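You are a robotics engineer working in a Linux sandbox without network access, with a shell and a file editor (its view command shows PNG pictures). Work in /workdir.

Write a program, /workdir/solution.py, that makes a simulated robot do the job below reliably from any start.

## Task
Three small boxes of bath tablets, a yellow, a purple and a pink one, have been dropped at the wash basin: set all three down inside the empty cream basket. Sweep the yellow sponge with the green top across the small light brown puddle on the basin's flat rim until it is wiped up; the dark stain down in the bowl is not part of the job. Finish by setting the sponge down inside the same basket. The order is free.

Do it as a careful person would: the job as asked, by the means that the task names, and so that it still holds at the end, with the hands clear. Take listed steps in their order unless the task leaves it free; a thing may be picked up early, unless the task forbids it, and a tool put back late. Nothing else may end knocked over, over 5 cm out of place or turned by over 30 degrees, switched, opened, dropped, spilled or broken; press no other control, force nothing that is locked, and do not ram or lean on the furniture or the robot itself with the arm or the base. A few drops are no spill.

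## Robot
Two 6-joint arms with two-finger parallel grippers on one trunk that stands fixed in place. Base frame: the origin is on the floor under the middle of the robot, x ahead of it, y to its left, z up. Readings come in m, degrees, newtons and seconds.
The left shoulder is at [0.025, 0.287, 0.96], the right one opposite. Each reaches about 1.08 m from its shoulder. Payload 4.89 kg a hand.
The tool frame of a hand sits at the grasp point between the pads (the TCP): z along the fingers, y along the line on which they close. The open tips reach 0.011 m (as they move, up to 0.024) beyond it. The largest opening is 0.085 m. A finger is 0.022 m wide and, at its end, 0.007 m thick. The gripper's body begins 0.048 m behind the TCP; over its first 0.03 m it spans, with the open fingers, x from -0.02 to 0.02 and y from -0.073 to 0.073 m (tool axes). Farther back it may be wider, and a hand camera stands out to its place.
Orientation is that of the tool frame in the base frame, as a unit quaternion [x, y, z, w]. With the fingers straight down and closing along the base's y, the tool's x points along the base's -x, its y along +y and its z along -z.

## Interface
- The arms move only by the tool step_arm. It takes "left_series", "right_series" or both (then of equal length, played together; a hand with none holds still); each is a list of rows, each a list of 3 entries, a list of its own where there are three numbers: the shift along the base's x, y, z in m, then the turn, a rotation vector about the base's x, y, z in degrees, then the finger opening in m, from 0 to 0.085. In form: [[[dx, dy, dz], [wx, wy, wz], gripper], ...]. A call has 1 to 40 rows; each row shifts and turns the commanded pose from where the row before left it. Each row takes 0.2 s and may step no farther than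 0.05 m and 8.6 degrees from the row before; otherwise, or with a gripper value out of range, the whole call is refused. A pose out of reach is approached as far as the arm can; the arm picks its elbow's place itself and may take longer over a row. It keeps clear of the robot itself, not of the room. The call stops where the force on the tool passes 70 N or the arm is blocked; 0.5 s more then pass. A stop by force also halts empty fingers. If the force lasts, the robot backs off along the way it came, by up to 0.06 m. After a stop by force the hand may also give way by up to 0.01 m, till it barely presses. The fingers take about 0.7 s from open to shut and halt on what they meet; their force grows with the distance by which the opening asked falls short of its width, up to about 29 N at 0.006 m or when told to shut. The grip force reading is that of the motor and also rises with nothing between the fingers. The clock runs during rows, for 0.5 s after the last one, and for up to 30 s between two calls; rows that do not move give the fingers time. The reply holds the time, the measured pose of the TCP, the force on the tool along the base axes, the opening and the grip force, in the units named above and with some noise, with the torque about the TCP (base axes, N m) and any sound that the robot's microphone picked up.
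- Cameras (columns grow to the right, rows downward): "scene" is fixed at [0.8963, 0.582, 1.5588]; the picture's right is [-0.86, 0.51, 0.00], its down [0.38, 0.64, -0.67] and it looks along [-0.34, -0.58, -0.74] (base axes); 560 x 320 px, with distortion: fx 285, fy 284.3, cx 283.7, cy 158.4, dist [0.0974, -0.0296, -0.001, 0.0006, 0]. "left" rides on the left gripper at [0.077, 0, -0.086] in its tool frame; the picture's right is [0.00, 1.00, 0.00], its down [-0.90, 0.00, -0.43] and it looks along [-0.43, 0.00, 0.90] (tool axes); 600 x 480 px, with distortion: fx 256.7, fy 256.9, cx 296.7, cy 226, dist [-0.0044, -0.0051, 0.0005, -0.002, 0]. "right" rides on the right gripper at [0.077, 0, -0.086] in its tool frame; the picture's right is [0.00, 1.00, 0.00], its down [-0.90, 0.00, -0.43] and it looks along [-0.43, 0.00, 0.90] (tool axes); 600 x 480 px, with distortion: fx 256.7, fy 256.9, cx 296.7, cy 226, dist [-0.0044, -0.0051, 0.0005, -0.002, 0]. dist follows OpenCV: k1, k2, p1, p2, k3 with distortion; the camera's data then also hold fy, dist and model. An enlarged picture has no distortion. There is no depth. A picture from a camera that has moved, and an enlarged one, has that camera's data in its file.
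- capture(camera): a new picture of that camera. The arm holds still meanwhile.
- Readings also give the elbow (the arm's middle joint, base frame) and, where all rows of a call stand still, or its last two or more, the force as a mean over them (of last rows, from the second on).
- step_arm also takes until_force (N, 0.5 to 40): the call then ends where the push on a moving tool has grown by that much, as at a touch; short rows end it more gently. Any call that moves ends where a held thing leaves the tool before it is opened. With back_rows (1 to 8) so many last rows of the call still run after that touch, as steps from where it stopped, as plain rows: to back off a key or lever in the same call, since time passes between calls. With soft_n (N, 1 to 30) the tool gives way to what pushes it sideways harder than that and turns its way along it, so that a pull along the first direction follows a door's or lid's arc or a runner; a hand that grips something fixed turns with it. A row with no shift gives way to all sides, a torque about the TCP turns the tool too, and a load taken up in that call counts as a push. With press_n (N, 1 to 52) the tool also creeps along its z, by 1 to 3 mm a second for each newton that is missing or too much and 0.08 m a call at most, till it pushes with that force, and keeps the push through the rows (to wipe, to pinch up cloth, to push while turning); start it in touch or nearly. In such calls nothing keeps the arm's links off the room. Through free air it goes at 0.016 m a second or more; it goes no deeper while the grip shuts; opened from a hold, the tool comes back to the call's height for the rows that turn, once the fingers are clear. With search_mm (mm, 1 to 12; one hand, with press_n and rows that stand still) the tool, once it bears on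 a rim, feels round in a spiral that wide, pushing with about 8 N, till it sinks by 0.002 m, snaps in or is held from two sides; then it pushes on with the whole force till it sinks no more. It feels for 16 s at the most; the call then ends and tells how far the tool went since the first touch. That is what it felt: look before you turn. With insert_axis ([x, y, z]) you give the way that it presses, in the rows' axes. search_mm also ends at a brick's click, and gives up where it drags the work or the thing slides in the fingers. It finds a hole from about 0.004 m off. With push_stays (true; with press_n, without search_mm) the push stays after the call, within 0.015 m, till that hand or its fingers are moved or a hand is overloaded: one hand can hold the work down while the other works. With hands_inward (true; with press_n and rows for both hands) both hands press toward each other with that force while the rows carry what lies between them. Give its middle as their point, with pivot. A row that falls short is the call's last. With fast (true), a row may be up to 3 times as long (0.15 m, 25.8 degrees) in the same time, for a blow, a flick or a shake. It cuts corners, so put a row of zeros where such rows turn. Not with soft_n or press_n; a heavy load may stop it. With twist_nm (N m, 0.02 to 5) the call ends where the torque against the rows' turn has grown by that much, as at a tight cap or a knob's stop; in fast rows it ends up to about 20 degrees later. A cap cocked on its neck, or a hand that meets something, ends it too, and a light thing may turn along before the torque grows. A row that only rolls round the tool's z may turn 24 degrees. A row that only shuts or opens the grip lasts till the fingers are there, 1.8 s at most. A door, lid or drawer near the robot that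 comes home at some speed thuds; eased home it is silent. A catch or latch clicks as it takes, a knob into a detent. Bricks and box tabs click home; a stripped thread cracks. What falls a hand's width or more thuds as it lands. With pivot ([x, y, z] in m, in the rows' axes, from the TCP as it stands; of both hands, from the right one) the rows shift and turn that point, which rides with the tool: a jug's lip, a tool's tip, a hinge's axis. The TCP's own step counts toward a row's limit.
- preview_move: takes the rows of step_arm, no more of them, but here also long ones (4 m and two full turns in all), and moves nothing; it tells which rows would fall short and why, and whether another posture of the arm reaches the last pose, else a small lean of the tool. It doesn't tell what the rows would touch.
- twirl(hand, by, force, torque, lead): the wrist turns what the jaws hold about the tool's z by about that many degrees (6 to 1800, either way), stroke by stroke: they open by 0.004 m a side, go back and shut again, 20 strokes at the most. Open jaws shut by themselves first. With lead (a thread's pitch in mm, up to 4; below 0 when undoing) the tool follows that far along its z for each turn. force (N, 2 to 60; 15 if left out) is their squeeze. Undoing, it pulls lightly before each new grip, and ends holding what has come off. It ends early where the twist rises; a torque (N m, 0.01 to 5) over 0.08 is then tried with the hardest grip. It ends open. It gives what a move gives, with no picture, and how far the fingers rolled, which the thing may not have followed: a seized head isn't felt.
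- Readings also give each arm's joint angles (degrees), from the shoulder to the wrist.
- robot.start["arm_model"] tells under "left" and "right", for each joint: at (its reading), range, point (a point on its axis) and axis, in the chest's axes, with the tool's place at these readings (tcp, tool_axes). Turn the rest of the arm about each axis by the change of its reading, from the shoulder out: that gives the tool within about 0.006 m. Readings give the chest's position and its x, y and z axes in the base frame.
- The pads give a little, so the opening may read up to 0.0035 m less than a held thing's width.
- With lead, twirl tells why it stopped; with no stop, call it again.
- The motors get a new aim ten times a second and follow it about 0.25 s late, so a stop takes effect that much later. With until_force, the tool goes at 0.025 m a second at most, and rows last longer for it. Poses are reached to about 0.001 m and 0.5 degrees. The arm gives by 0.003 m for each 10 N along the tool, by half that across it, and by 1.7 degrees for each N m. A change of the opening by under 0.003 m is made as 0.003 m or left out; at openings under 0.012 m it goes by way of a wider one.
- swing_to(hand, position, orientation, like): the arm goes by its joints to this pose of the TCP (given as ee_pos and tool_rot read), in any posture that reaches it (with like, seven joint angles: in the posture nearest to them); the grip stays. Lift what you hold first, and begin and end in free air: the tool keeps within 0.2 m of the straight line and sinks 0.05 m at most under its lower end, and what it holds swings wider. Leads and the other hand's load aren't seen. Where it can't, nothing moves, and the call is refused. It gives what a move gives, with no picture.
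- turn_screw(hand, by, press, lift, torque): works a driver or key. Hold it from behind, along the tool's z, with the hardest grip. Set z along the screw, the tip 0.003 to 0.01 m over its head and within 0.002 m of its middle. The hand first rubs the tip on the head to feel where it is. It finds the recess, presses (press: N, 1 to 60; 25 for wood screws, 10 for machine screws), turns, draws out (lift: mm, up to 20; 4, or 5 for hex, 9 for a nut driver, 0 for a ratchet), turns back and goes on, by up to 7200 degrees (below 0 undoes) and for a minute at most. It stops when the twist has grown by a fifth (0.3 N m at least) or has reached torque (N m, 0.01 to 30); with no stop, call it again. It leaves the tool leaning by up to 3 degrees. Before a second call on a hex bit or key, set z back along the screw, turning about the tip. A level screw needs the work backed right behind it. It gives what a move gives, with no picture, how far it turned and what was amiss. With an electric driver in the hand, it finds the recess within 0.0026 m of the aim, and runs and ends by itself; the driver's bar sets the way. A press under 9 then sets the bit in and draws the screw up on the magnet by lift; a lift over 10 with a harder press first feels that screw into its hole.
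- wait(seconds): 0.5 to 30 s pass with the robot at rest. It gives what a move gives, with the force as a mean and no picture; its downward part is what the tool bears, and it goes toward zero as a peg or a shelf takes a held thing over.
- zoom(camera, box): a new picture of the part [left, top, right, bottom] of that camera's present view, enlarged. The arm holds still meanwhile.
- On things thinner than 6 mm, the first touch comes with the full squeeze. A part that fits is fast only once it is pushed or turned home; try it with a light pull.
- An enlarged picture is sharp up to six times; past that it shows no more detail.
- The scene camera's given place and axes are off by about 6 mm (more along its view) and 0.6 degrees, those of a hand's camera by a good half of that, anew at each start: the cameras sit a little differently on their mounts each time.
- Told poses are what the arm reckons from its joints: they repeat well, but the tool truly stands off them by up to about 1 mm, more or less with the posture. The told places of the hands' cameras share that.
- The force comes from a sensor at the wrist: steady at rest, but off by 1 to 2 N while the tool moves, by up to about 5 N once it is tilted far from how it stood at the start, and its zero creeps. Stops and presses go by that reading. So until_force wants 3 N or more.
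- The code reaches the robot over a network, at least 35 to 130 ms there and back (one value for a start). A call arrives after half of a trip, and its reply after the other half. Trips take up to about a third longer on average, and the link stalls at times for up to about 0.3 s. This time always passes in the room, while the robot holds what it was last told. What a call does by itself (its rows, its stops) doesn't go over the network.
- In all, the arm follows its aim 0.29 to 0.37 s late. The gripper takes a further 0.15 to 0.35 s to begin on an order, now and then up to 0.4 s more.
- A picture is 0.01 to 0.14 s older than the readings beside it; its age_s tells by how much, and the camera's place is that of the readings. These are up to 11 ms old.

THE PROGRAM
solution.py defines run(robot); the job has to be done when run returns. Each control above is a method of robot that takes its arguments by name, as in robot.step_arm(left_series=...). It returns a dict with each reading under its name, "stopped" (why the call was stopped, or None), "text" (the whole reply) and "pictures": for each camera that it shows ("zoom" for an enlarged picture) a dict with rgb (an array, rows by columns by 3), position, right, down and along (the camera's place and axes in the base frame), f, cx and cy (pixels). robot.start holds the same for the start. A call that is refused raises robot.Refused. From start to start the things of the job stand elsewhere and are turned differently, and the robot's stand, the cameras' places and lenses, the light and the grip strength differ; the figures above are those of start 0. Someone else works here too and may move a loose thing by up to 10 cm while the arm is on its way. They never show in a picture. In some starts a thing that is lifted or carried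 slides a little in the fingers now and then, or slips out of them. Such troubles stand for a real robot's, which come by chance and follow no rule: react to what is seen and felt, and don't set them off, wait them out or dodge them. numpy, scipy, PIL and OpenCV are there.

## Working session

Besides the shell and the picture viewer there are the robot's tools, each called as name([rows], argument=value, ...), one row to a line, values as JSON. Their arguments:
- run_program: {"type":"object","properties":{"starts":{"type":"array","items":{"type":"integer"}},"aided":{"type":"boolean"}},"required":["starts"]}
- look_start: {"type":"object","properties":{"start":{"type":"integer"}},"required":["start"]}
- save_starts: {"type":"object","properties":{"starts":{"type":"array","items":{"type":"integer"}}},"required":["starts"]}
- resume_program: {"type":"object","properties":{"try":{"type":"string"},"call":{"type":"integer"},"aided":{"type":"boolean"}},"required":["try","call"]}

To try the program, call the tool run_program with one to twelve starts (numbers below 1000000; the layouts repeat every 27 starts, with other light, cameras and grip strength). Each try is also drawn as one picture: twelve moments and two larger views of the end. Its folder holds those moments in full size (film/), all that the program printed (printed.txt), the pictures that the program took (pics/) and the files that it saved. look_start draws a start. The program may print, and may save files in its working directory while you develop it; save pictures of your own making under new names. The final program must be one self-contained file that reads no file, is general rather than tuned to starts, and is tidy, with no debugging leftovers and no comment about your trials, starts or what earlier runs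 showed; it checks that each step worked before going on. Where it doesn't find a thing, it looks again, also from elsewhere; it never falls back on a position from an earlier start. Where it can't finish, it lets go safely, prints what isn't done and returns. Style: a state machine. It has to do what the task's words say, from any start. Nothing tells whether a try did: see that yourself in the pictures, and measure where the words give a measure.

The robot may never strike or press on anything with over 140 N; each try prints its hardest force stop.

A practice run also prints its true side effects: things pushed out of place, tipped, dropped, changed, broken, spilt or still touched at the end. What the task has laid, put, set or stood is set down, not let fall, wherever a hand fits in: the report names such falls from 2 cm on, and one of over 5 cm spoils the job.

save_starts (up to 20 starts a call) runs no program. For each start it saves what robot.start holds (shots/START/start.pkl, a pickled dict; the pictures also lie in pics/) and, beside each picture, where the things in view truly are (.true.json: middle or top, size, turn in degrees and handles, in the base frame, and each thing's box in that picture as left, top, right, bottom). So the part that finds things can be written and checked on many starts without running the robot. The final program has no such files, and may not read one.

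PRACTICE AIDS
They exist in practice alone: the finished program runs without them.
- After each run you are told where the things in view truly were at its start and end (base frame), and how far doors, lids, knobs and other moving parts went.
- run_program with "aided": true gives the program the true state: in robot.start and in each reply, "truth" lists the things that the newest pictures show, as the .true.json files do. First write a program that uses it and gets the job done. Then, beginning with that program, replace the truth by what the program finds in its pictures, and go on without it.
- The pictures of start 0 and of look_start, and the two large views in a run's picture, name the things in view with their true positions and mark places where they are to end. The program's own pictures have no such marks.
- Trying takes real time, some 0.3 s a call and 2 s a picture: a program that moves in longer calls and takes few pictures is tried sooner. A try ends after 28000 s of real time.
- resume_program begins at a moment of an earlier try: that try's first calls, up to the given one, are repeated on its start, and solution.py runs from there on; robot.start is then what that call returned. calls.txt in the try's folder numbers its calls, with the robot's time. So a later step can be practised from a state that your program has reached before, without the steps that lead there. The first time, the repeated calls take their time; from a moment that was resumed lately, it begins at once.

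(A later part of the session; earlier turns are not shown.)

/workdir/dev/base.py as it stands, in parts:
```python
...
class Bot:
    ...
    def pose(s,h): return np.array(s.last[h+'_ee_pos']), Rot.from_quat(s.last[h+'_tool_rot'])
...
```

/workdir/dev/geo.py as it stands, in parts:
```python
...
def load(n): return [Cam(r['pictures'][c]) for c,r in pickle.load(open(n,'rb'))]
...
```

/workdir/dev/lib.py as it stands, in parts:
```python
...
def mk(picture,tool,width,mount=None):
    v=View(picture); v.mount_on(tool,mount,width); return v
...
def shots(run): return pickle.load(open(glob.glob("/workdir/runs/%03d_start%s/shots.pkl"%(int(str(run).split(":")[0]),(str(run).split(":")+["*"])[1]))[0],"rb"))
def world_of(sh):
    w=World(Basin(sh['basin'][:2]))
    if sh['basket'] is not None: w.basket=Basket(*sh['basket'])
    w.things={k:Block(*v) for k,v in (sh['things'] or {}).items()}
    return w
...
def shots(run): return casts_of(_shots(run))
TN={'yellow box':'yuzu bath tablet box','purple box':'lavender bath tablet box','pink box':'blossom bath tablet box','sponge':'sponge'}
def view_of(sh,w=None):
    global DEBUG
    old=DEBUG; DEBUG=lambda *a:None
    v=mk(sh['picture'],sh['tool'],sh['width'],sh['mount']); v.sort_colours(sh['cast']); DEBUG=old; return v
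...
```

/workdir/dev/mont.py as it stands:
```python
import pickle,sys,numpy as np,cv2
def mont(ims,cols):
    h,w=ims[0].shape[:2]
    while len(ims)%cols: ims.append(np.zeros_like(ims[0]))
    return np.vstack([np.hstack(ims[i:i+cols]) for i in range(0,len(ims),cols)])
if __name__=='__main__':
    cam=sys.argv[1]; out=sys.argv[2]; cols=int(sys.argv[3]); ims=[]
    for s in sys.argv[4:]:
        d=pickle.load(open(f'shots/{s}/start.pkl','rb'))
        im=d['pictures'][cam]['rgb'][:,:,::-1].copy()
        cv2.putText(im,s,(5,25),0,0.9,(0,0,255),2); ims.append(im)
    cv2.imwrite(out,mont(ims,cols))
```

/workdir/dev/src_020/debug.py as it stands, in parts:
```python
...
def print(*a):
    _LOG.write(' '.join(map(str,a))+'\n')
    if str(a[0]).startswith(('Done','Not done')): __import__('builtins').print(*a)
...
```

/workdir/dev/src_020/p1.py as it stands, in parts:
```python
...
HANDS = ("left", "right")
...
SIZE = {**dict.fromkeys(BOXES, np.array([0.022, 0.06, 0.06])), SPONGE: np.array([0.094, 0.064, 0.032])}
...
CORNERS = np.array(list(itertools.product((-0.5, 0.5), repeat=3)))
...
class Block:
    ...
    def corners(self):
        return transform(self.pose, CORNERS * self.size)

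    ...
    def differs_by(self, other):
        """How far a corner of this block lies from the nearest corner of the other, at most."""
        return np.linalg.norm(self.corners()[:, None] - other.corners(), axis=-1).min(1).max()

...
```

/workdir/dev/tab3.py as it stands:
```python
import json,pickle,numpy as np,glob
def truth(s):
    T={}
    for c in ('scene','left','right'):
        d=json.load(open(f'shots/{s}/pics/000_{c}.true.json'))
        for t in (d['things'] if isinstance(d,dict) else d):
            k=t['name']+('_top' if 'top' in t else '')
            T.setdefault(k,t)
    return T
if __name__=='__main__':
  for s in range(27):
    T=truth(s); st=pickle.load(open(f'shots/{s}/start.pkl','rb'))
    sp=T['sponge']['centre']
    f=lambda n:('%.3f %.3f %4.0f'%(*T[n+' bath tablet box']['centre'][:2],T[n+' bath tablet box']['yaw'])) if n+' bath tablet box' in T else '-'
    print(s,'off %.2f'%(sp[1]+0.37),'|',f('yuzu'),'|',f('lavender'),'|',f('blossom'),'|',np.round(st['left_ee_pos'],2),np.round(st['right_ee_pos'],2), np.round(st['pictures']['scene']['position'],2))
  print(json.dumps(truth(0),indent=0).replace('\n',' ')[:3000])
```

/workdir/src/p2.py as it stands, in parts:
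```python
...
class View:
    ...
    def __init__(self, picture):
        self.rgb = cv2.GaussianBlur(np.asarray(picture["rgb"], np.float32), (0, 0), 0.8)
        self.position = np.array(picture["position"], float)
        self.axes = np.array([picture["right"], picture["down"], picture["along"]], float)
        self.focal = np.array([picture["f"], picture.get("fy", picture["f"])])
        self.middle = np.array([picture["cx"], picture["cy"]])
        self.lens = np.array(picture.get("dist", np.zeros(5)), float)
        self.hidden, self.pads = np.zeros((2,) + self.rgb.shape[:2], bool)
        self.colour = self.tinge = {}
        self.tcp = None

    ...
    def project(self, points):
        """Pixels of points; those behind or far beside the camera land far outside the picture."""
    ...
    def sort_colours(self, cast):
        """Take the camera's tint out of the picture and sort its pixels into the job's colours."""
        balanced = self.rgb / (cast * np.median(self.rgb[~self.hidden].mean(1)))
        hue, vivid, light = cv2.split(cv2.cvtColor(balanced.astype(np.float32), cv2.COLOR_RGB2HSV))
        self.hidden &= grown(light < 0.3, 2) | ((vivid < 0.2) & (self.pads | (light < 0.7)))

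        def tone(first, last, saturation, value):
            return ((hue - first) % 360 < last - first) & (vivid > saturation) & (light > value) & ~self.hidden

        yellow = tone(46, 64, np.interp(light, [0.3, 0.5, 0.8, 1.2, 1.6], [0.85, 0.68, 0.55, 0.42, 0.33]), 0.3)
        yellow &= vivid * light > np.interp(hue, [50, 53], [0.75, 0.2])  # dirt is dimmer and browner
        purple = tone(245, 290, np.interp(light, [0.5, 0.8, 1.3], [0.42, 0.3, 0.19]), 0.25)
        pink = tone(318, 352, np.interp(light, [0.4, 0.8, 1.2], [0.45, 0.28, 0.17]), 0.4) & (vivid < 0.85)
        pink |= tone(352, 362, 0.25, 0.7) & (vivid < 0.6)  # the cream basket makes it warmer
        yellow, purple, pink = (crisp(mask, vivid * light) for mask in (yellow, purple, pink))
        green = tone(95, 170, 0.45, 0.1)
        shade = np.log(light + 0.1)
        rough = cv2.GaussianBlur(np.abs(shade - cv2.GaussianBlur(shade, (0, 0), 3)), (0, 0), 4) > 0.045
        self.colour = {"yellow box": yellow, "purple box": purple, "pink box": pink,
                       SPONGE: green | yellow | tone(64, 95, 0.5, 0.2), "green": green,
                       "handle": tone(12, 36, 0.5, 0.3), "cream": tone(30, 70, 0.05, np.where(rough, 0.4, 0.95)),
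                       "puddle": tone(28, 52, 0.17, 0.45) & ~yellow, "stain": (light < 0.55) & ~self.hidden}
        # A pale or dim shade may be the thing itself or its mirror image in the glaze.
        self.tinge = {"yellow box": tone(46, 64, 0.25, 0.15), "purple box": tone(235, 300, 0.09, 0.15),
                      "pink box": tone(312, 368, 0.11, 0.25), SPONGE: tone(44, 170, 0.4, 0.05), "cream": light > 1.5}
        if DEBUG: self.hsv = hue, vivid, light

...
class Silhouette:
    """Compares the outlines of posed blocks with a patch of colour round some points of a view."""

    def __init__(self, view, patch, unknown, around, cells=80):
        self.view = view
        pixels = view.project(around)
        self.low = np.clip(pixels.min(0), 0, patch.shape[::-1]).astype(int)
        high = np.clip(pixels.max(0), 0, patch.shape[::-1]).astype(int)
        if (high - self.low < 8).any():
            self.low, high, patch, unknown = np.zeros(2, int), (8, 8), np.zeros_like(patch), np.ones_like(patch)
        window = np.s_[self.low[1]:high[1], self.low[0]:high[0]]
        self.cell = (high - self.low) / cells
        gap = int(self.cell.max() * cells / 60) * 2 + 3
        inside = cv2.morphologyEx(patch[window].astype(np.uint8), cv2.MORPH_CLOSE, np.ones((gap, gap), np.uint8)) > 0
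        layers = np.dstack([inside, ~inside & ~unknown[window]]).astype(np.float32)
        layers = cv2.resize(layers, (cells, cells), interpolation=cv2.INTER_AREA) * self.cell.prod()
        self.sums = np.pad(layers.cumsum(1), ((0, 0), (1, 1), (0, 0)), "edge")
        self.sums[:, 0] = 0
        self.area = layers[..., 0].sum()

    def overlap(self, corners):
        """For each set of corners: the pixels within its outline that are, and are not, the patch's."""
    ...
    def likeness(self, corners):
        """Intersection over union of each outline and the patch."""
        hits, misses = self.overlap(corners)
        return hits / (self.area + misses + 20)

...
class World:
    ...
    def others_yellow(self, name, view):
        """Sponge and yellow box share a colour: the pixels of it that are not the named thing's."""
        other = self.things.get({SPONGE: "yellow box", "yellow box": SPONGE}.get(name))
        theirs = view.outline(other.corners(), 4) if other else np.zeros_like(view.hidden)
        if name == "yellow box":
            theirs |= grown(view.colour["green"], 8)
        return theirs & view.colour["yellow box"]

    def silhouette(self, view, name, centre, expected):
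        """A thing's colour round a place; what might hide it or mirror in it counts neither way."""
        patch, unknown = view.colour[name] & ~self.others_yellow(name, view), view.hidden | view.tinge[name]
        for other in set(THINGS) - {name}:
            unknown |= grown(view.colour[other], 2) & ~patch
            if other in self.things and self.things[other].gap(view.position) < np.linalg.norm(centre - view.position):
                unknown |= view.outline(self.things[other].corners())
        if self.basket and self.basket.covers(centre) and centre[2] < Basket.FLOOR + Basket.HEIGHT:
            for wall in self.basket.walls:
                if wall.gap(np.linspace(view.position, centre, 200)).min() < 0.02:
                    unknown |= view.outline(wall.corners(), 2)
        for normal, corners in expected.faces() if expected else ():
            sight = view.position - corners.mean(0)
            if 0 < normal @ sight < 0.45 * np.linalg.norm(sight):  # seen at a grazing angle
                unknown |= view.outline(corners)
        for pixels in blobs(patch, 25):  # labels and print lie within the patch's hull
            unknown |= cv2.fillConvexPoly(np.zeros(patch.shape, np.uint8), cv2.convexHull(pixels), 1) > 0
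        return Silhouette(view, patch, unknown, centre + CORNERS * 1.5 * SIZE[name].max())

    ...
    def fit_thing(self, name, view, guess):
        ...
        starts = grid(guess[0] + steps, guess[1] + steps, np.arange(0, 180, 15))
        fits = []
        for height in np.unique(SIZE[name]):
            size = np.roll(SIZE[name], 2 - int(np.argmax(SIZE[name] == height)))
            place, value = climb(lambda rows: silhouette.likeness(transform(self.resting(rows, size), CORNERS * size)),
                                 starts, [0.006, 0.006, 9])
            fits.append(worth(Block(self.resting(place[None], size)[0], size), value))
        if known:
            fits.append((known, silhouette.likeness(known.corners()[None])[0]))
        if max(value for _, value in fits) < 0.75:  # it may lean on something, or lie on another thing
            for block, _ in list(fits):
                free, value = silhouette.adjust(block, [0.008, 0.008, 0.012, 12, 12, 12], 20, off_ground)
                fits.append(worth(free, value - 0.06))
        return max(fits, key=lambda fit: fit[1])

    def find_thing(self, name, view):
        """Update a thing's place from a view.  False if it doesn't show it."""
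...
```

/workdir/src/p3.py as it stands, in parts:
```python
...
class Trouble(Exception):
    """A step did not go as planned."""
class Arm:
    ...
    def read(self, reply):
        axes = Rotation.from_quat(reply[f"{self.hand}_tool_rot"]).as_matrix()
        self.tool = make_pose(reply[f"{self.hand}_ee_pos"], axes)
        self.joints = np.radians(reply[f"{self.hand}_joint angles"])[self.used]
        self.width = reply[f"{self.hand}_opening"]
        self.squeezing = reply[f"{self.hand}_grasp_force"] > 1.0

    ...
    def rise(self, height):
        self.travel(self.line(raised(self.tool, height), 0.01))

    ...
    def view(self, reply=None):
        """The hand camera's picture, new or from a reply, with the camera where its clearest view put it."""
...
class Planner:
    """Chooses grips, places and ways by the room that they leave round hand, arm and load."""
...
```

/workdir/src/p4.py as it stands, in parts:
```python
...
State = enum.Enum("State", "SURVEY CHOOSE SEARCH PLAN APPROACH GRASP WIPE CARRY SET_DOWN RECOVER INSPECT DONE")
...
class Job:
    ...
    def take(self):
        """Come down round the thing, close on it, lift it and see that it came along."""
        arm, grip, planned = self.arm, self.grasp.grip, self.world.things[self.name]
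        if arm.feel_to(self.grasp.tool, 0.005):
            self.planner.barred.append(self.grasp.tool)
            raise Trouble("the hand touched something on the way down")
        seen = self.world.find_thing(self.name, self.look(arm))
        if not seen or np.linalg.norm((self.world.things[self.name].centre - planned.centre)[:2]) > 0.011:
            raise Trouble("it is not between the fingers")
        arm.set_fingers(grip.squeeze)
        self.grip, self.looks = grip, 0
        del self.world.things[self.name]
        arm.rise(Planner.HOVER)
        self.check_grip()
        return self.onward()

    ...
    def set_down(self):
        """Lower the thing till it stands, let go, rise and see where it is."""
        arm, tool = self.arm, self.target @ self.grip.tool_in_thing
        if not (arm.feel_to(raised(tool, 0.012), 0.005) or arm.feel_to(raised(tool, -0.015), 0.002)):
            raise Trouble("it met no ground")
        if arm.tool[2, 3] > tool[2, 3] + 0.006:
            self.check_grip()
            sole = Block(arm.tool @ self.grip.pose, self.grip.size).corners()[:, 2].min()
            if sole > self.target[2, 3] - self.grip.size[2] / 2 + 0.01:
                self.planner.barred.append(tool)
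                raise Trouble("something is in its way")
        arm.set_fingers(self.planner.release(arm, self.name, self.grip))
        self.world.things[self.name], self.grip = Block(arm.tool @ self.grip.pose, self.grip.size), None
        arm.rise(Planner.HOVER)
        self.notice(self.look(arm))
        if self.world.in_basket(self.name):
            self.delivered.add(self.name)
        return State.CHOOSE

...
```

```bash
cd /workdir && grep -n "yellow" runs/021_start1008/log.txt | head -40; cat dev/lib.py
```

```text
19:[51s cpu 5] PLAN yellow box 
20:[51s cpu 5] APPROACH yellow box left room 10 lean 16 w 0.06 tipped 0 camup False
21:   #7 thing yellow box 0.68 [0.801 0.006 0.673] thin-elev 33 err [ 5 -2  0] true tilt 0 dyaw 3
22:[68s cpu 6] PLAN yellow box 
23:[68s cpu 6] APPROACH yellow box left room 10 lean 30 w 0.06 tipped 0 camup False
24:   #8 thing yellow box 0.84 [0.801 0.006 0.673] thin-elev 33 err [ 5 -2  0] true tilt 0 dyaw 3
25:[70s cpu 6] GRASP yellow box 
26:   #9 thing yellow box 0.94 [0.797 0.008 0.673] thin-elev 0 err [1 0 0] true tilt 0 dyaw 3
27:   #10 held yellow box 0.93 [0.803 0.006 0.764] thin-elev 16 err [ 9 -2  8] g 3.9 w 0.0551 adj [ 2.  0. -7.] 17
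28:[80s cpu 7] CARRY yellow box 
29:   #11 held yellow box 0.98 [0.827 0.262 0.909] thin-elev 1 err [-1  9 10] g 2.6 w 0.0547 adj [-1. -0. -2.] 1
31:[94s cpu 8] SET_DOWN yellow box [0.827 0.264 0.823] uv [0.054 0.002] lean 12 w 0.0547
33:   #12 held yellow box 0.75 [0.828 0.263 0.833] thin-elev 2 err [-2  7  9] g 4.1 w 0.0551 adj [-1.  0. -1.] 1
34:   #13 thing yellow box 0.91 [0.829 0.262 0.823] thin-elev 0 err [ 0  1 -1]
35:[105s cpu 8] CHOOSE yellow box 
import sys,pickle,glob,time,json,os
sys.path.insert(0,'/workdir/dev')
from tab3 import truth
from mont import mont
for f in sorted(glob.glob('/workdir/src/p[0-9].py')): exec(compile(open(f).read(),f,'exec'))
np.set_printoptions(precision=3,suppress=True,linewidth=200)
def start(s): return pickle.load(open(f'/workdir/shots/{s}/start.pkl','rb'))
def tool_of(r,h): return make_pose(r[h+'_ee_pos'],Rotation.from_quat(r[h+'_tool_rot']).as_matrix())
def mk(picture,tool,width,mount=None):
    v=View(picture); v.mount_on(tool,mount,width); return v
def start_views(st): return [mk(st['pictures'][h],tool_of(st,h),st[h+'_opening']) for h in HANDS]+[View(st['pictures']['scene'])]
def shots(run): return pickle.load(open(glob.glob("/workdir/runs/%03d_start%s/shots.pkl"%(int(str(run).split(":")[0]),(str(run).split(":")+["*"])[1]))[0],"rb"))
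def world_of(sh):
    w=World(Basin(sh['basin'][:2]))
    if sh['basket'] is not None: w.basket=Basket(*sh['basket'])
    w.things={k:Block(*v) for k,v in (sh['things'] or {}).items()}
    return w
def casts_of(S):
    c={}; m_={h:(0.5,None) for h in HANDS}
    for sh in S:
        if sh['width']>0.084 and m_[sh['hand']][0]<1.0: m_[sh['hand']]=max(m_[sh['hand']],View(sh['picture']).measure_mount(sh['tool']),key=lambda x:x[0])
        sh['mount']=m_[sh['hand']][1]
        if sh['hand'] in c and c[sh['hand']][0]>1400: sh['cast']=c[sh['hand']][1]; continue
        m=mk(sh['picture'],sh['tool'],sh['width'],sh['mount']).measure_cast(Basin(sh['basin'][:2]))
        c[sh['hand']]=max(c.get(sh['hand'],(0,0)),m,key=lambda x:x[0]); sh['cast']=c[sh['hand']][1]
    return S
_shots=shots
def shots(run): return casts_of(_shots(run))
TN={'yellow box':'yuzu bath tablet box','purple box':'lavender bath tablet box','pink box':'blossom bath tablet box','sponge':'sponge'}
def view_of(sh,w=None):
    global DEBUG
    old=DEBUG; DEBUG=lambda *a:None
    v=mk(sh['picture'],sh['tool'],sh['width'],sh['mount']); v.sort_colours(sh['cast']); DEBUG=old; return v
PAL={'stain':(40,40,40),'cream':(200,255,255),'puddle':(0,160,160),'handle':(0,80,200),'sponge':(255,255,0),'yellow box':(0,255,255),'green':(0,200,0),'purple box':(255,0,120),'pink box':(200,120,255)}
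def paint(v):
    m=np.full(v.rgb.shape,110,np.uint8)
    for k,c in PAL.items(): m[v.colour[k]]=c
    m[v.hidden]=0; return m
def pic(v,g=1.25): return np.ascontiguousarray(np.clip(v.rgb[:,:,::-1]*g,0,255).astype(np.uint8))
def wire(im,v,b,c=(0,0,255)):
    q=v.project(b.corners())
    for i,j in EDGES: cv2.line(im,tuple((q[i]*16).astype(int)),tuple((q[j]*16).astype(int)),c,1,cv2.LINE_AA,4)
```

```bash
cd /workdir && python dev/show.py 21:1008:7 8 9 && python - <<'E'
exec(open('/workdir/dev/lib.py').read())
S=shots('21:1008')
ims=[]
for i in (7,8,9):
    sh=S[i]; v=view_of(sh); c=v.project(np.array([0.796,0.008,0.69])).astype(int)
    r=90
    im=np.asarray(sh['picture']['rgb'])[max(c[1]-r,0):c[1]+r,max(c[0]-r,0):c[0]+r,::-1]
    ims.append(cv2.resize(im,(540,540),interpolation=cv2.INTER_NEAREST))
    DEBUG=lambda *a:None
    v=mk(sh['picture'],sh['tool'],sh['width'],sh['mount']); v.sort_colours(sh['cast'])
    for p in ([0.796,0.008,0.703],):
        u=v.project(np.array(p)).astype(int); print(i,u,v.rgb[u[1],u[0]],[x[u[1],u[0]] for x in v.hsv], sh['cast'])
cv2.imwrite('/workdir/dev/m2.png',np.hstack(ims))
E
```

```text
7 [284 196] [254.01  253.708 253.344] [np.float32(212.09804), np.float32(0.07223815), np.float32(1.6942856)] [1.038 1.001 0.961]
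8 [289 239] [254.916 254.938 254.885] [np.float32(212.05043), np.float32(0.074554384), np.float32(1.8495188)] [1.038 1.001 0.961]
9 [287 344] [178.77  167.122 103.515] [np.float32(55.165527), np.float32(0.3742337), np.float32(1.9736954)] [1.038 1.001 0.961]
```

View /workdir/dev/m1.png

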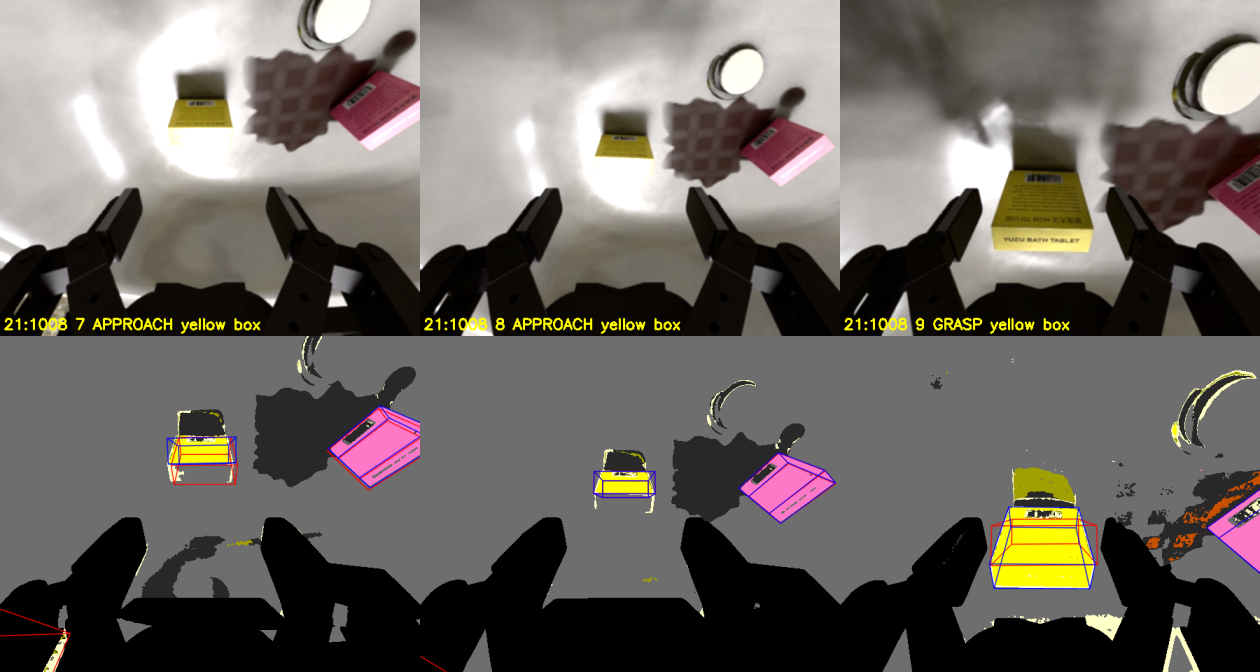

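View /workdir/dev/m2.png

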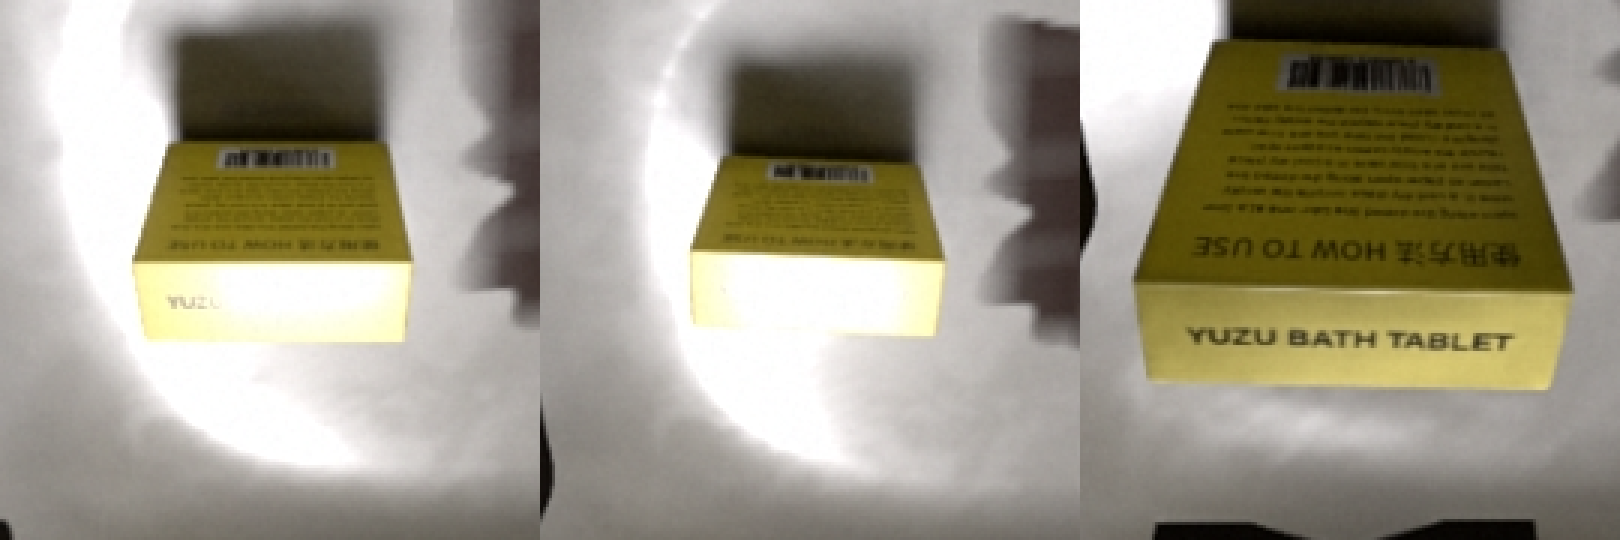

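```bash
cd /workdir && python - <<'E'
import re
def sub(f,a,b,n=1):
    s=open(f).read(); assert s.count(a)==n,(f,a,s.count(a)); open(f,'w').write(s.replace(a,b))
p2='src/p2.py'
sub(p2,'''        self.hidden, self.pads = np.zeros((2,) + self.rgb.shape[:2], bool)
''','''        self.hidden, self.pads = np.zeros((2,) + self.rgb.shape[:2], bool)
        self.glare = self.rgb.max(2) > 243
''')
sub(p2,'''    """Compares the outlines of posed blocks with a patch of colour round some points of a view."""
''','''    """Compares the outlines of posed blocks with a patch of colour round some points of a view.

    `unknown` tells for each pixel, from 0 to 1, how little its other colour speaks against a block.
    """
''')
sub(p2,'''np.dstack([inside, ~inside & ~unknown[window]]).astype(np.float32)''','''np.dstack([inside, ~inside * (1.0 - unknown[window])]).astype(np.float32)''')
sub(p2,'''        """A thing's colour round a place; what might hide it or mirror in it counts neither way."""''',
'''        """A thing's colour round a place; what might hide it, mirror in it or outshine it counts little."""''')
sub(p2,'''        return Silhouette(view, patch, unknown, centre + CORNERS * 1.5 * SIZE[name].max())''',
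'''        return Silhouette(view, patch, np.maximum(unknown, 0.8 * view.glare), centre + CORNERS * 1.5 * SIZE[name].max())''')
E
python - <<'E'
exec(open('/workdir/dev/lib.py').read())
# how much glare is there in recorded views, and what are the highest levels?
import collections
for d in sorted(glob.glob('/workdir/runs/01[6-9]_*/shots.pkl')+glob.glob('/workdir/runs/021_*/shots.pkl')):
    S=pickle.load(open(d,'rb')); out=[]
    for h in HANDS:
        g=[(np.asarray(s['picture']['rgb']).max(2)>243).mean() for s in S if s['hand']==h]
        mx=[np.percentile(np.asarray(s['picture']['rgb']).max(2),99.9) for s in S if s['hand']==h]
        if g: out.append(f"{h} glare mean {np.mean(g):.2f} max {np.max(g):.2f} top {np.max(mx):.0f}")
    print(d.split('/')[-2],' | '.join(out))
E
```

```text
016_start102 left glare mean 0.00 max 0.02 top 255 | right glare mean 0.00 max 0.00 top 221
016_start103 left glare mean 0.00 max 0.00 top 255 | right glare mean 0.00 max 0.01 top 255
016_start105 left glare mean 0.00 max 0.01 top 255 | right glare mean 0.00 max 0.00 top 221
016_start4 left glare mean 0.00 max 0.02 top 255 | right glare mean 0.00 max 0.00 top 253
016_start6 left glare mean 0.00 max 0.01 top 255 | right glare mean 0.01 max 0.04 top 255
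016_start9 left glare mean 0.00 max 0.00 top 247 | right glare mean 0.00 max 0.00 top 255
017_start105 left glare mean 0.00 max 0.01 top 255 | right glare mean 0.00 max 0.00 top 239
017_start110 left glare mean 0.00 max 0.03 top 255 | right glare mean 0.00 max 0.00 top 254
017_start111 left glare mean 0.00 max 0.01 top 255 | right glare mean 0.00 max 0.00 top 247
017_start113 left glare mean 0.01 max 0.02 top 255 | right glare mean 0.00 max 0.00 top 212
017_start115 left glare mean 0.00 max 0.00 top 255 | right glare mean 0.00 max 0.00 top 220
017_start116 left glare mean 0.00 max 0.02 top 255 | right glare mean 0.00 max 0.00 top 235
017_start118 left glare mean 0.01 max 0.05 top 255 | right glare mean 0.00 max 0.00 top 255
017_start119 left glare mean 0.00 max 0.00 top 255 | right glare mean 0.00 max 0.00 top 255
017_start120 left glare mean 0.00 max 0.02 top 255 | right glare mean 0.00 max 0.00 top 255
017_start121 left glare mean 0.00 max 0.00 top 255 | right glare mean 0.00 max 0.00 top 240
018_start122 left glare mean 0.01 max 0.03 top 255 | right glare mean 0.00 max 0.00 top 251
018_start123 left glare mean 0.00 max 0.02 top 255 | right glare mean 0.00 max 0.00 top 250
018_start124 left glare mean 0.00 max 0.04 top 254 | right glare mean 0.00 max 0.00 top 255
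018_start125 left glare mean 0.00 max 0.02 top 255 | right glare mean 0.00 max 0.00 top 233
018_start126 left glare mean 0.01 max 0.06 top 255 | right glare mean 0.00 max 0.00 top 236
018_start127 left glare mean 0.00 max 0.02 top 255 | right glare mean 0.00 max 0.00 top 222
018_start128 left glare mean 0.01 max 0.05 top 255 | right glare mean 0.00 max 0.00 top 239
018_start129 left glare mean 0.00 max 0.02 top 253 | right glare mean 0.00 max 0.00 top 224
019_start122 left glare mean 0.00 max 0.01 top 255 | right glare mean 0.00 max 0.00 top 253
019_start129 left glare mean 0.00 max 0.01 top 250 | right glare mean 0.00 max 0.01 top 255
019_start130 left glare mean 0.00 max 0.01 top 255 | right glare mean 0.00 max 0.00 top 255
019_start131 left glare mean 0.00 max 0.00 top 250 | right glare mean 0.00 max 0.00 top 217
019_start132 left glare mean 0.00 max 0.01 top 255 | right glare mean 0.00 max 0.00 top 255
019_start133 left glare mean 0.00 max 0.02 top 255 | right glare mean 0.00 max 0.00 top 250
021_start1008 left glare mean 0.01 max 0.06 top 255 | right glare mean 0.00 max 0.00 top 255
```

```bash
cd /workdir && time python dev/b4.py -v 21:1008 | head -50
```

```text
21:1008 2 APPROACH thing purple box 0.97 True err [ 0. -1.  0.] [0.06  0.022 0.06 ] 
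21:1008 3 GRASP thing purple box 0.98 True err [ 0. -2.  0.] [0.06  0.022 0.06 ] 
21:1008 4 GRASP held purple box 0.98 True err [-1. -3.  1.] [0.022 0.06  0.06 ] adj [ 0.004  0.076 -0.27 ] 0 prior err [-0.633 -3.3    1.3  ]
21:1008 5 CARRY held purple box 0.98 True err [-0. -2.  1.] [0.022 0.06  0.06 ] adj [-0.308  1.318 -0.502] 0 prior err [ 0.253 -3.67   1.59 ]
21:1008 5 CARRY basket 0.98 [-0.  2.] 1.4 diff 3
21:1008 6 SET_DOWN basket 0.95 [1. 4.] 2.4 diff 7
21:1008 6 SET_DOWN thing purple box 0.98 True err [ 0.  0. -1.] [0.06  0.022 0.06 ] 
21:1008 7 APPROACH thing yellow box 0.78 True err [11.  0.  1.] [0.06  0.022 0.06 ] 
21:1008 8 APPROACH thing yellow box 0.88 True err [ 5. -2. -0.] [0.06  0.022 0.06 ] 
21:1008 9 GRASP thing yellow box 0.94 True err [ 1. -1.  0.] [0.06  0.022 0.06 ] 
21:1008 10 GRASP held yellow box 0.93 True err [11. -2. 10.] [0.022 0.06  0.06 ] adj [ 4.116 -0.011  7.981] 16 prior err [ 6.587 -1.717  1.756]
21:1008 11 CARRY held yellow box 0.98 True err [-1.  9. 10.] [0.022 0.06  0.06 ] adj [ 0.264 -1.734  1.356] 0 prior err [-0.769 10.798  8.844]
21:1008 12 SET_DOWN held yellow box 0.76 True err [-2.  6.  9.] [0.022 0.06  0.06 ] adj [ 0.094 -1.65   0.354] 1 prior err [-1.777  8.044  8.19 ]
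21:1008 13 SET_DOWN thing yellow box 0.91 True err [ 1.  0. -1.] [0.06  0.022 0.06 ] 
21:1008 14 APPROACH thing pink box 0.95 True err [-2.  0.  0.] [0.06  0.022 0.06 ] 
21:1008 15 APPROACH thing pink box 0.96 True err [-3.  1.  0.] [0.06  0.022 0.06 ] 
21:1008 16 GRASP thing pink box 0.93 True err [-1.  0.  0.] [0.06  0.022 0.06 ] 
21:1008 17 GRASP held pink box 0.96 True err [-1. -0. -1.] [0.06  0.022 0.06 ] adj [ 1.446 -1.42  -1.55 ] 0 prior err [-2.122  1.007  0.346]
21:1008 17 GRASP thing sponge 0.58 True err [29. 14.  0.] [0.094 0.064 0.032] 
21:1008 18 CARRY held pink box 0.95 True err [-0. -2. -1.] [0.06  0.022 0.06 ] adj [ 0.262 -0.819  0.178] 0 prior err [-0.374 -0.871 -1.348]
21:1008 19 SET_DOWN thing pink box 0.95 True err [-1. -2.  0.] [0.06  0.022 0.06 ] 
21:1008 20 APPROACH thing pink box 0.96 True err [-1. -0.  0.] [0.06  0.022 0.06 ] 
21:1008 21 GRASP thing pink box 0.96 True err [-1.  1.  0.] [0.06  0.022 0.06 ] 
21:1008 22 GRASP held pink box 0.97 True err [-1. -0.  1.] [0.022 0.06  0.06 ] adj [-1.874  0.4   -1.313] 1 prior err [ 0.377 -0.431  2.676]
21:1008 23 CARRY held pink box 0.98 True err [0. 0. 2.] [0.022 0.06  0.06 ] adj [-0.031  0.29  -0.505] 1 prior err [0.132 0.152 2.765]
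21:1008 24 SET_DOWN thing pink box 0.96 True err [-0. -0. -1.] [0.06  0.022 0.06 ] 
21:1008 26 APPROACH thing sponge 0.95 True err [ 0. -1.  0.] [0.094 0.064 0.032] 
21:1008 27 GRASP thing sponge 0.96 True err [ 0. -2.  0.] [0.094 0.064 0.032] 
21:1008 28 GRASP held sponge 0.94 True err [ 0. -0.  0.] [0.094 0.064 0.032] adj [ 0.602 -1.155 -6.467] 3 prior err [-0.418  1.049  6.622]
21:1008 29 WIPE held sponge 0.96 True err [ 0. -0. -3.] [0.094 0.064 0.032] adj [ 0.016 -0.38  -2.16 ] 1 prior err [ 0.318 -0.007 -0.909]
21:1008 30 CARRY held sponge 0.96 True err [-1.  1. -3.] [0.094 0.064 0.032] adj [0. 0. 0.] 0 prior err [-0.999  0.505 -2.787]
21:1008 31 SET_DOWN thing sponge 0.94 True err [0. 1. 0.] [0.094 0.064 0.032] 
21:1008 33 APPROACH thing sponge 0.94 True err [-1.  2.  0.] [0.094 0.064 0.032] 
21:1008 34 GRASP thing sponge 0.95 True err [-0.  0.  0.] [0.094 0.064 0.032] 
21:1008 35 GRASP held sponge 0.92 True err [ 0. -0. -3.] [0.094 0.064 0.032] adj [ -0.092   0.73  -11.246] 4 prior err [ 0.288 -0.901  7.79 ]
21:1008 36 CARRY held sponge 0.96 True err [ 1.  1. -3.] [0.094 0.064 0.032] adj [-0.01   0.28  -0.293] 0 prior err [ 0.836  0.575 -2.931]
21:1008 37 SET_DOWN thing sponge 0.94 True err [ 1. -0. -1.] [0.094 0.064 0.032] 
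('thing', False) 35 err p50/90/max [ 1.6  4.3 32.4] val p2/10/50 [0.803 0.949 0.972]
('thing', True) 20 err p50/90/max [ 1.4  3.2 11.1] val p2/10/50 [0.816 0.91  0.947]
('held', True) 14 err p50/90/max [ 3.1 12.8 14.6] val p2/10/50 [0.803 0.925 0.96 ]
('basket', True) 10 err p50/90/max [2.3 3.7 4. ] val p2/10/50 [0.854 0.866 0.93 ]
real	0m11.674s
user	0m12.305s
sys	0m0.368s
```

```bash
cd /workdir && python - <<'E'
exec(open('/workdir/dev/lib.py').read())
S=shots('21:1008')
DEBUG=lambda *a:None
for i in (7,8):
    sh=S[i]; v=mk(sh['picture'],sh['tool'],sh['width'],sh['mount']); v.sort_colours(sh['cast'])
    u=v.project(np.array([0.796,0.008,0.703])).astype(int)
    print(i,u, {k:(b[0][:3,3]) for k,b in sh['things'].items()})
    for du in range(-48,49,6): print(du, v.rgb[u[1]-4,u[0]+du].round(), [round(float(x[u[1]-4,u[0]+du]),2) for x in v.hsv])
    print()
    for dv in range(-24,20,4): print(dv, v.rgb[u[1]+dv,u[0]].round(), [round(float(x[u[1]+dv,u[0]]),2) for x in v.hsv])
    w=world_of(sh); k=w.things['yellow box']; s=w.silhouette(v,'yellow box',k.centre,k); print('known',s.likeness(k.corners()[None]),s.overlap(k.corners()[None]),s.area)
E
```

```text
7 [284 196] {'pink box': array([ 0.788, -0.173,  0.673]), 'yellow box': array([0.794, 0.004, 0.673]), 'purple box': array([0.824, 0.301, 0.823])}
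-48 [254. 255. 254.] [211.98, 0.07, 1.7]
-42 [253. 247. 175.] [63.12, 0.26, 1.59]
-36 [255. 254. 184.] [68.15, 0.25, 1.63]
-30 [253. 251. 199.] [69.97, 0.17, 1.61]
-24 [254. 253. 214.] [75.39, 0.12, 1.62]
-18 [255. 254. 231.] [99.1, 0.05, 1.63]
-12 [255. 255. 254.] [211.7, 0.07, 1.7]
-6 [255. 255. 255.] [212.07, 0.07, 1.71]
0 [255. 255. 255.] [212.79, 0.07, 1.7]
6 [255. 255. 255.] [211.62, 0.07, 1.7]
12 [255. 254. 255.] [213.1, 0.07, 1.7]
18 [255. 255. 254.] [211.78, 0.07, 1.7]
24 [254. 254. 254.] [212.16, 0.07, 1.7]
30 [255. 255. 255.] [212.14, 0.07, 1.71]
36 [254. 255. 250.] [202.2, 0.06, 1.67]
42 [255. 254. 225.] [87.05, 0.08, 1.63]
48 [220. 213. 187.] [63.09, 0.08, 1.37]

-24 [127. 112.  26.] [53.16, 0.78, 0.79]
-20 [115. 101.  25.] [52.8, 0.76, 0.71]
-16 [140. 124.  45.] [52.69, 0.66, 0.87]
-12 [254. 254. 238.] [140.96, 0.03, 1.63]
-8 [255. 255. 255.] [212.38, 0.08, 1.7]
-4 [255. 255. 255.] [212.79, 0.07, 1.7]
0 [254. 254. 253.] [212.1, 0.07, 1.69]
4 [255. 255. 244.] [176.9, 0.04, 1.64]
8 [254. 254. 229.] [95.54, 0.06, 1.63]
12 [254. 253. 222.] [83.5, 0.08, 1.62]
16 [253. 249. 247.] [215.36, 0.05, 1.65]
known [0.687] [[2552.554]
 [ 971.464]] 2726.000013276418
8 [289 239] {'pink box': array([ 0.79 , -0.173,  0.673]), 'yellow box': array([0.801, 0.006, 0.673]), 'purple box': array([0.824, 0.301, 0.823])}
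-48 [255. 254. 254.] [213.96, 0.07, 1.84]
-42 [254. 254. 246.] [193.16, 0.04, 1.79]
-36 [255. 254. 206.] [73.1, 0.16, 1.77]
-30 [253. 252. 229.] [93.86, 0.05, 1.75]
-24 [255. 255. 254.] [211.39, 0.07, 1.85]
-18 [255. 255. 255.] [211.58, 0.07, 1.85]
-12 [255. 255. 255.] [212.17, 0.07, 1.85]
-6 [255. 255. 255.] [212.45, 0.07, 1.85]
0 [255. 255. 255.] [211.98, 0.08, 1.85]
6 [254. 255. 255.] [211.39, 0.08, 1.85]
12 [255. 254. 255.] [213.86, 0.07, 1.85]
18 [254. 255. 255.] [212.19, 0.08, 1.85]
24 [255. 255. 255.] [211.73, 0.07, 1.85]
30 [255. 255. 240.] [149.98, 0.03, 1.77]
36 [255. 255. 214.] [77.33, 0.12, 1.77]
42 [251. 248. 191.] [67.94, 0.2, 1.73]
48 [200. 195. 193.] [220.85, 0.04, 1.4]

-24 [111.  97.  19.] [53.09, 0.81, 0.74]
-20 [113.  99.  24.] [52.63, 0.77, 0.76]
-16 [131. 116.  45.] [52.28, 0.63, 0.88]
-12 [254. 254. 249.] [201.64, 0.05, 1.8]
-8 [255. 255. 254.] [212.18, 0.07, 1.85]
-4 [255. 255. 255.] [211.98, 0.08, 1.85]
0 [255. 255. 255.] [212.05, 0.07, 1.85]
4 [255. 255. 255.] [211.95, 0.08, 1.85]
8 [253. 253. 253.] [211.06, 0.07, 1.83]
12 [255. 255. 253.] [209.22, 0.07, 1.84]
16 [255. 255. 255.] [212.27, 0.07, 1.85]
known [0.882] [[1939.503]
 [ 238.16 ]] 1941.9999980405878
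```

```bash
cd /workdir && cp dev/src_020/p2.py src/p2.py && python - <<'E'
def sub(f,a,b,n=1):
    s=open(f).read(); assert s.count(a)==n,(f,a,s.count(a)); open(f,'w').write(s.replace(a,b))
p2='src/p2.py'
sub(p2,'''        # A pale or dim shade may be the thing itself or its mirror image in the glaze.
''','''        self.glare = self.rgb.max(2) > 243
        # A pale or dim shade may be the thing itself or its mirror image in the glaze.
''')
sub(p2,'''        self.hidden, self.pads = np.zeros((2,) + self.rgb.shape[:2], bool)
''','''        self.hidden, self.pads, self.glare = np.zeros((3,) + self.rgb.shape[:2], bool)
''')
sub(p2,'''        """A thing's colour round a place; what might hide it or mirror in it counts neither way."""
        patch, unknown = view.colour[name] & ~self.others_yellow(name, view), view.hidden | view.tinge[name]
''','''        """A thing's colour round a place; what might hide it, mirror it or outshine it counts neither way."""
        patch = view.colour[name] & ~self.others_yellow(name, view)
        unknown = view.hidden | view.tinge[name] | view.glare
''')
E
python dev/b4.py -v 21:1008 | grep -i "yellow\|^(" | head; python dev/show.py 21:1008:7 8 1
```

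```text
21:1008 7 APPROACH thing yellow box 0.83 True err [1. 1. 0.] [0.06  0.022 0.06 ] 
21:1008 8 APPROACH thing yellow box 0.89 True err [ 5. -2. -0.] [0.06  0.022 0.06 ] 
21:1008 9 GRASP thing yellow box 0.94 True err [ 1. -0.  0.] [0.06  0.022 0.06 ] 
21:1008 10 GRASP held yellow box 0.93 True err [11. -2. 10.] [0.022 0.06  0.06 ] adj [ 4.116 -0.011  7.981] 16 prior err [ 6.587 -1.717  1.756]
21:1008 11 CARRY held yellow box 0.98 True err [-1.  9. 10.] [0.022 0.06  0.06 ] adj [ 0.264 -1.734  1.356] 0 prior err [-0.769 10.798  8.844]
21:1008 12 SET_DOWN held yellow box 0.76 True err [-2.  6.  9.] [0.022 0.06  0.06 ] adj [ 0.094 -1.65   0.354] 1 prior err [-1.777  8.044  8.19 ]
21:1008 13 SET_DOWN thing yellow box 0.91 True err [ 1.  0. -1.] [0.06  0.022 0.06 ] 
('thing', False) 35 err p50/90/max [ 1.6  4.3 32.4] val p2/10/50 [0.803 0.949 0.972]
('thing', True) 20 err p50/90/max [1.2 2.6 5.2] val p2/10/50 [0.851 0.911 0.947]
('held', True) 14 err p50/90/max [ 3.1 12.8 14.6] val p2/10/50 [0.803 0.925 0.961]
```

View /workdir/dev/m1.png

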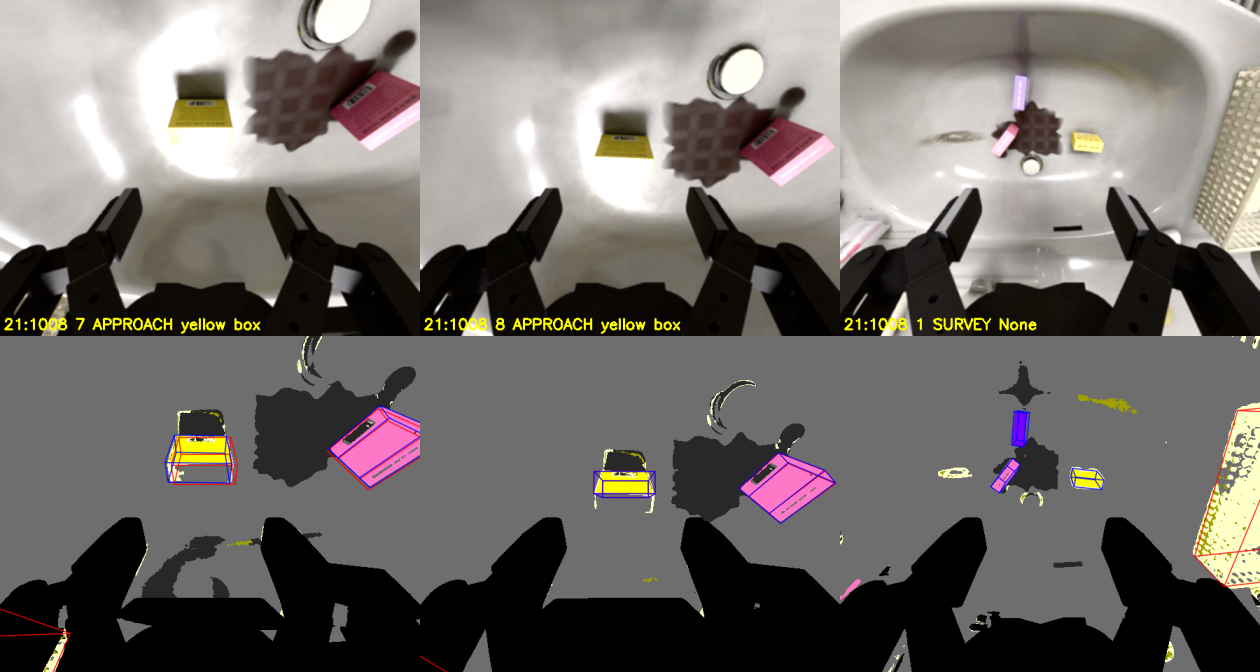

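```bash
cd /workdir && python - <<'E'
def sub(f,a,b,n=1):
    s=open(f).read(); assert s.count(a)==n,(f,a,s.count(a)); open(f,'w').write(s.replace(a,b))
p2='src/p2.py'; p4='src/p4.py'
sub(p2,'''            fits.append((known, silhouette.likeness(known.corners()[None])[0]))
''','''            leaning = np.abs(known.pose[2, :3]).max() < 0.97
            fits.append((known, silhouette.likeness(known.corners()[None])[0] - 0.06 * leaning))
''')
sub(p4,'''            raise Trouble("it is not between the fingers")
''','''            raise Trouble("it is not between the fingers")
        if self.world.things[self.name].differs_by(planned) > 0.012 and self.looks < 4:
            arm.rise(Planner.HOVER)
            return State.PLAN
''')
sub(p4,'''            if sole > self.target[2, 3] - self.grip.size[2] / 2 + 0.01:
''','''            doubt = min(0.012 + 0.004 * self.troubles[self.name], 0.028)  # touch outweighs sight if it repeats
            if sole > self.target[2, 3] - self.grip.size[2] / 2 + doubt:
''')
E
cat > dev/b5.py <<'E'
# how much does the close view between the fingers differ from the plan?
exec(open('/workdir/dev/lib.py').read())
DEBUG=lambda *a:None
R=[]
for run in sys.argv[1:]:
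    for i,sh in enumerate(shots(run)):
        if sh['state']=='GRASP' and sh['grip'] is None:
            w=world_of(sh); v=view_of(sh); n=sh['name']; p=w.things[n]; ok=w.find_thing(n,v); t=sh['truth'].get(TN[n])
            d=w.things[n].differs_by(p)*1000; R.append(d)
            if d>7 or not ok: print(run,i,n,ok,f'differs {d:.0f} err plan',(p.centre-t['centre'])*1000,'seen',(w.things[n].centre-t['centre'])*1000)
print(len(R),np.percentile(R,[50,90,99]))
E
ALL=$(ls runs | grep -E '^0(16|17|18|19|21)_' | sed 's/^0//; s/_start/:/'); echo $ALL > dev/all.txt
A=$(echo $ALL | cut -d' ' -f1-16); B=$(echo $ALL | cut -d' ' -f17-)
export OMP_NUM_THREADS=1
(python dev/b5.py $A > /tmp/b5a.txt &  python dev/b5.py $B > /tmp/b5b.txt; wait); cat /tmp/b5a.txt /tmp/b5b.txt | head -40
```

```text
16:102 28 sponge True differs 9 err plan [5.416 4.896 0.   ] seen [ 0.534 -2.444  0.   ]
16:105 4 purple box True differs 8 err plan [-1.388 -5.831  0.   ] seen [0.398 0.273 0.   ]
17:115 16 pink box True differs 8 err plan [-0.81  -1.556  1.733] seen [-2.182 -0.19   0.   ]
17:120 6 purple box True differs 41 err plan [-20.115  -3.818  -6.103] seen [-0.805  0.301  0.   ]
92 [ 1.594  5.274 11.897]
19:131 24 pink box True differs 12 err plan [-4.201 17.999  1.573] seen [-6.006 14.381  1.304]
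19:133 19 pink box True differs 10 err plan [-1.453 -0.032  0.   ] seen [8.199 0.731 0.   ]
19:133 24 pink box True differs 8 err plan [-0.966 -0.143  0.   ] seen [6.865 1.801 0.   ]
21:1008 9 yellow box True differs 23 err plan [ 4.758 -2.098 -0.338] seen [ 0.54  -0.469  0.   ]
125 [ 1.168  2.738 11.112]
```

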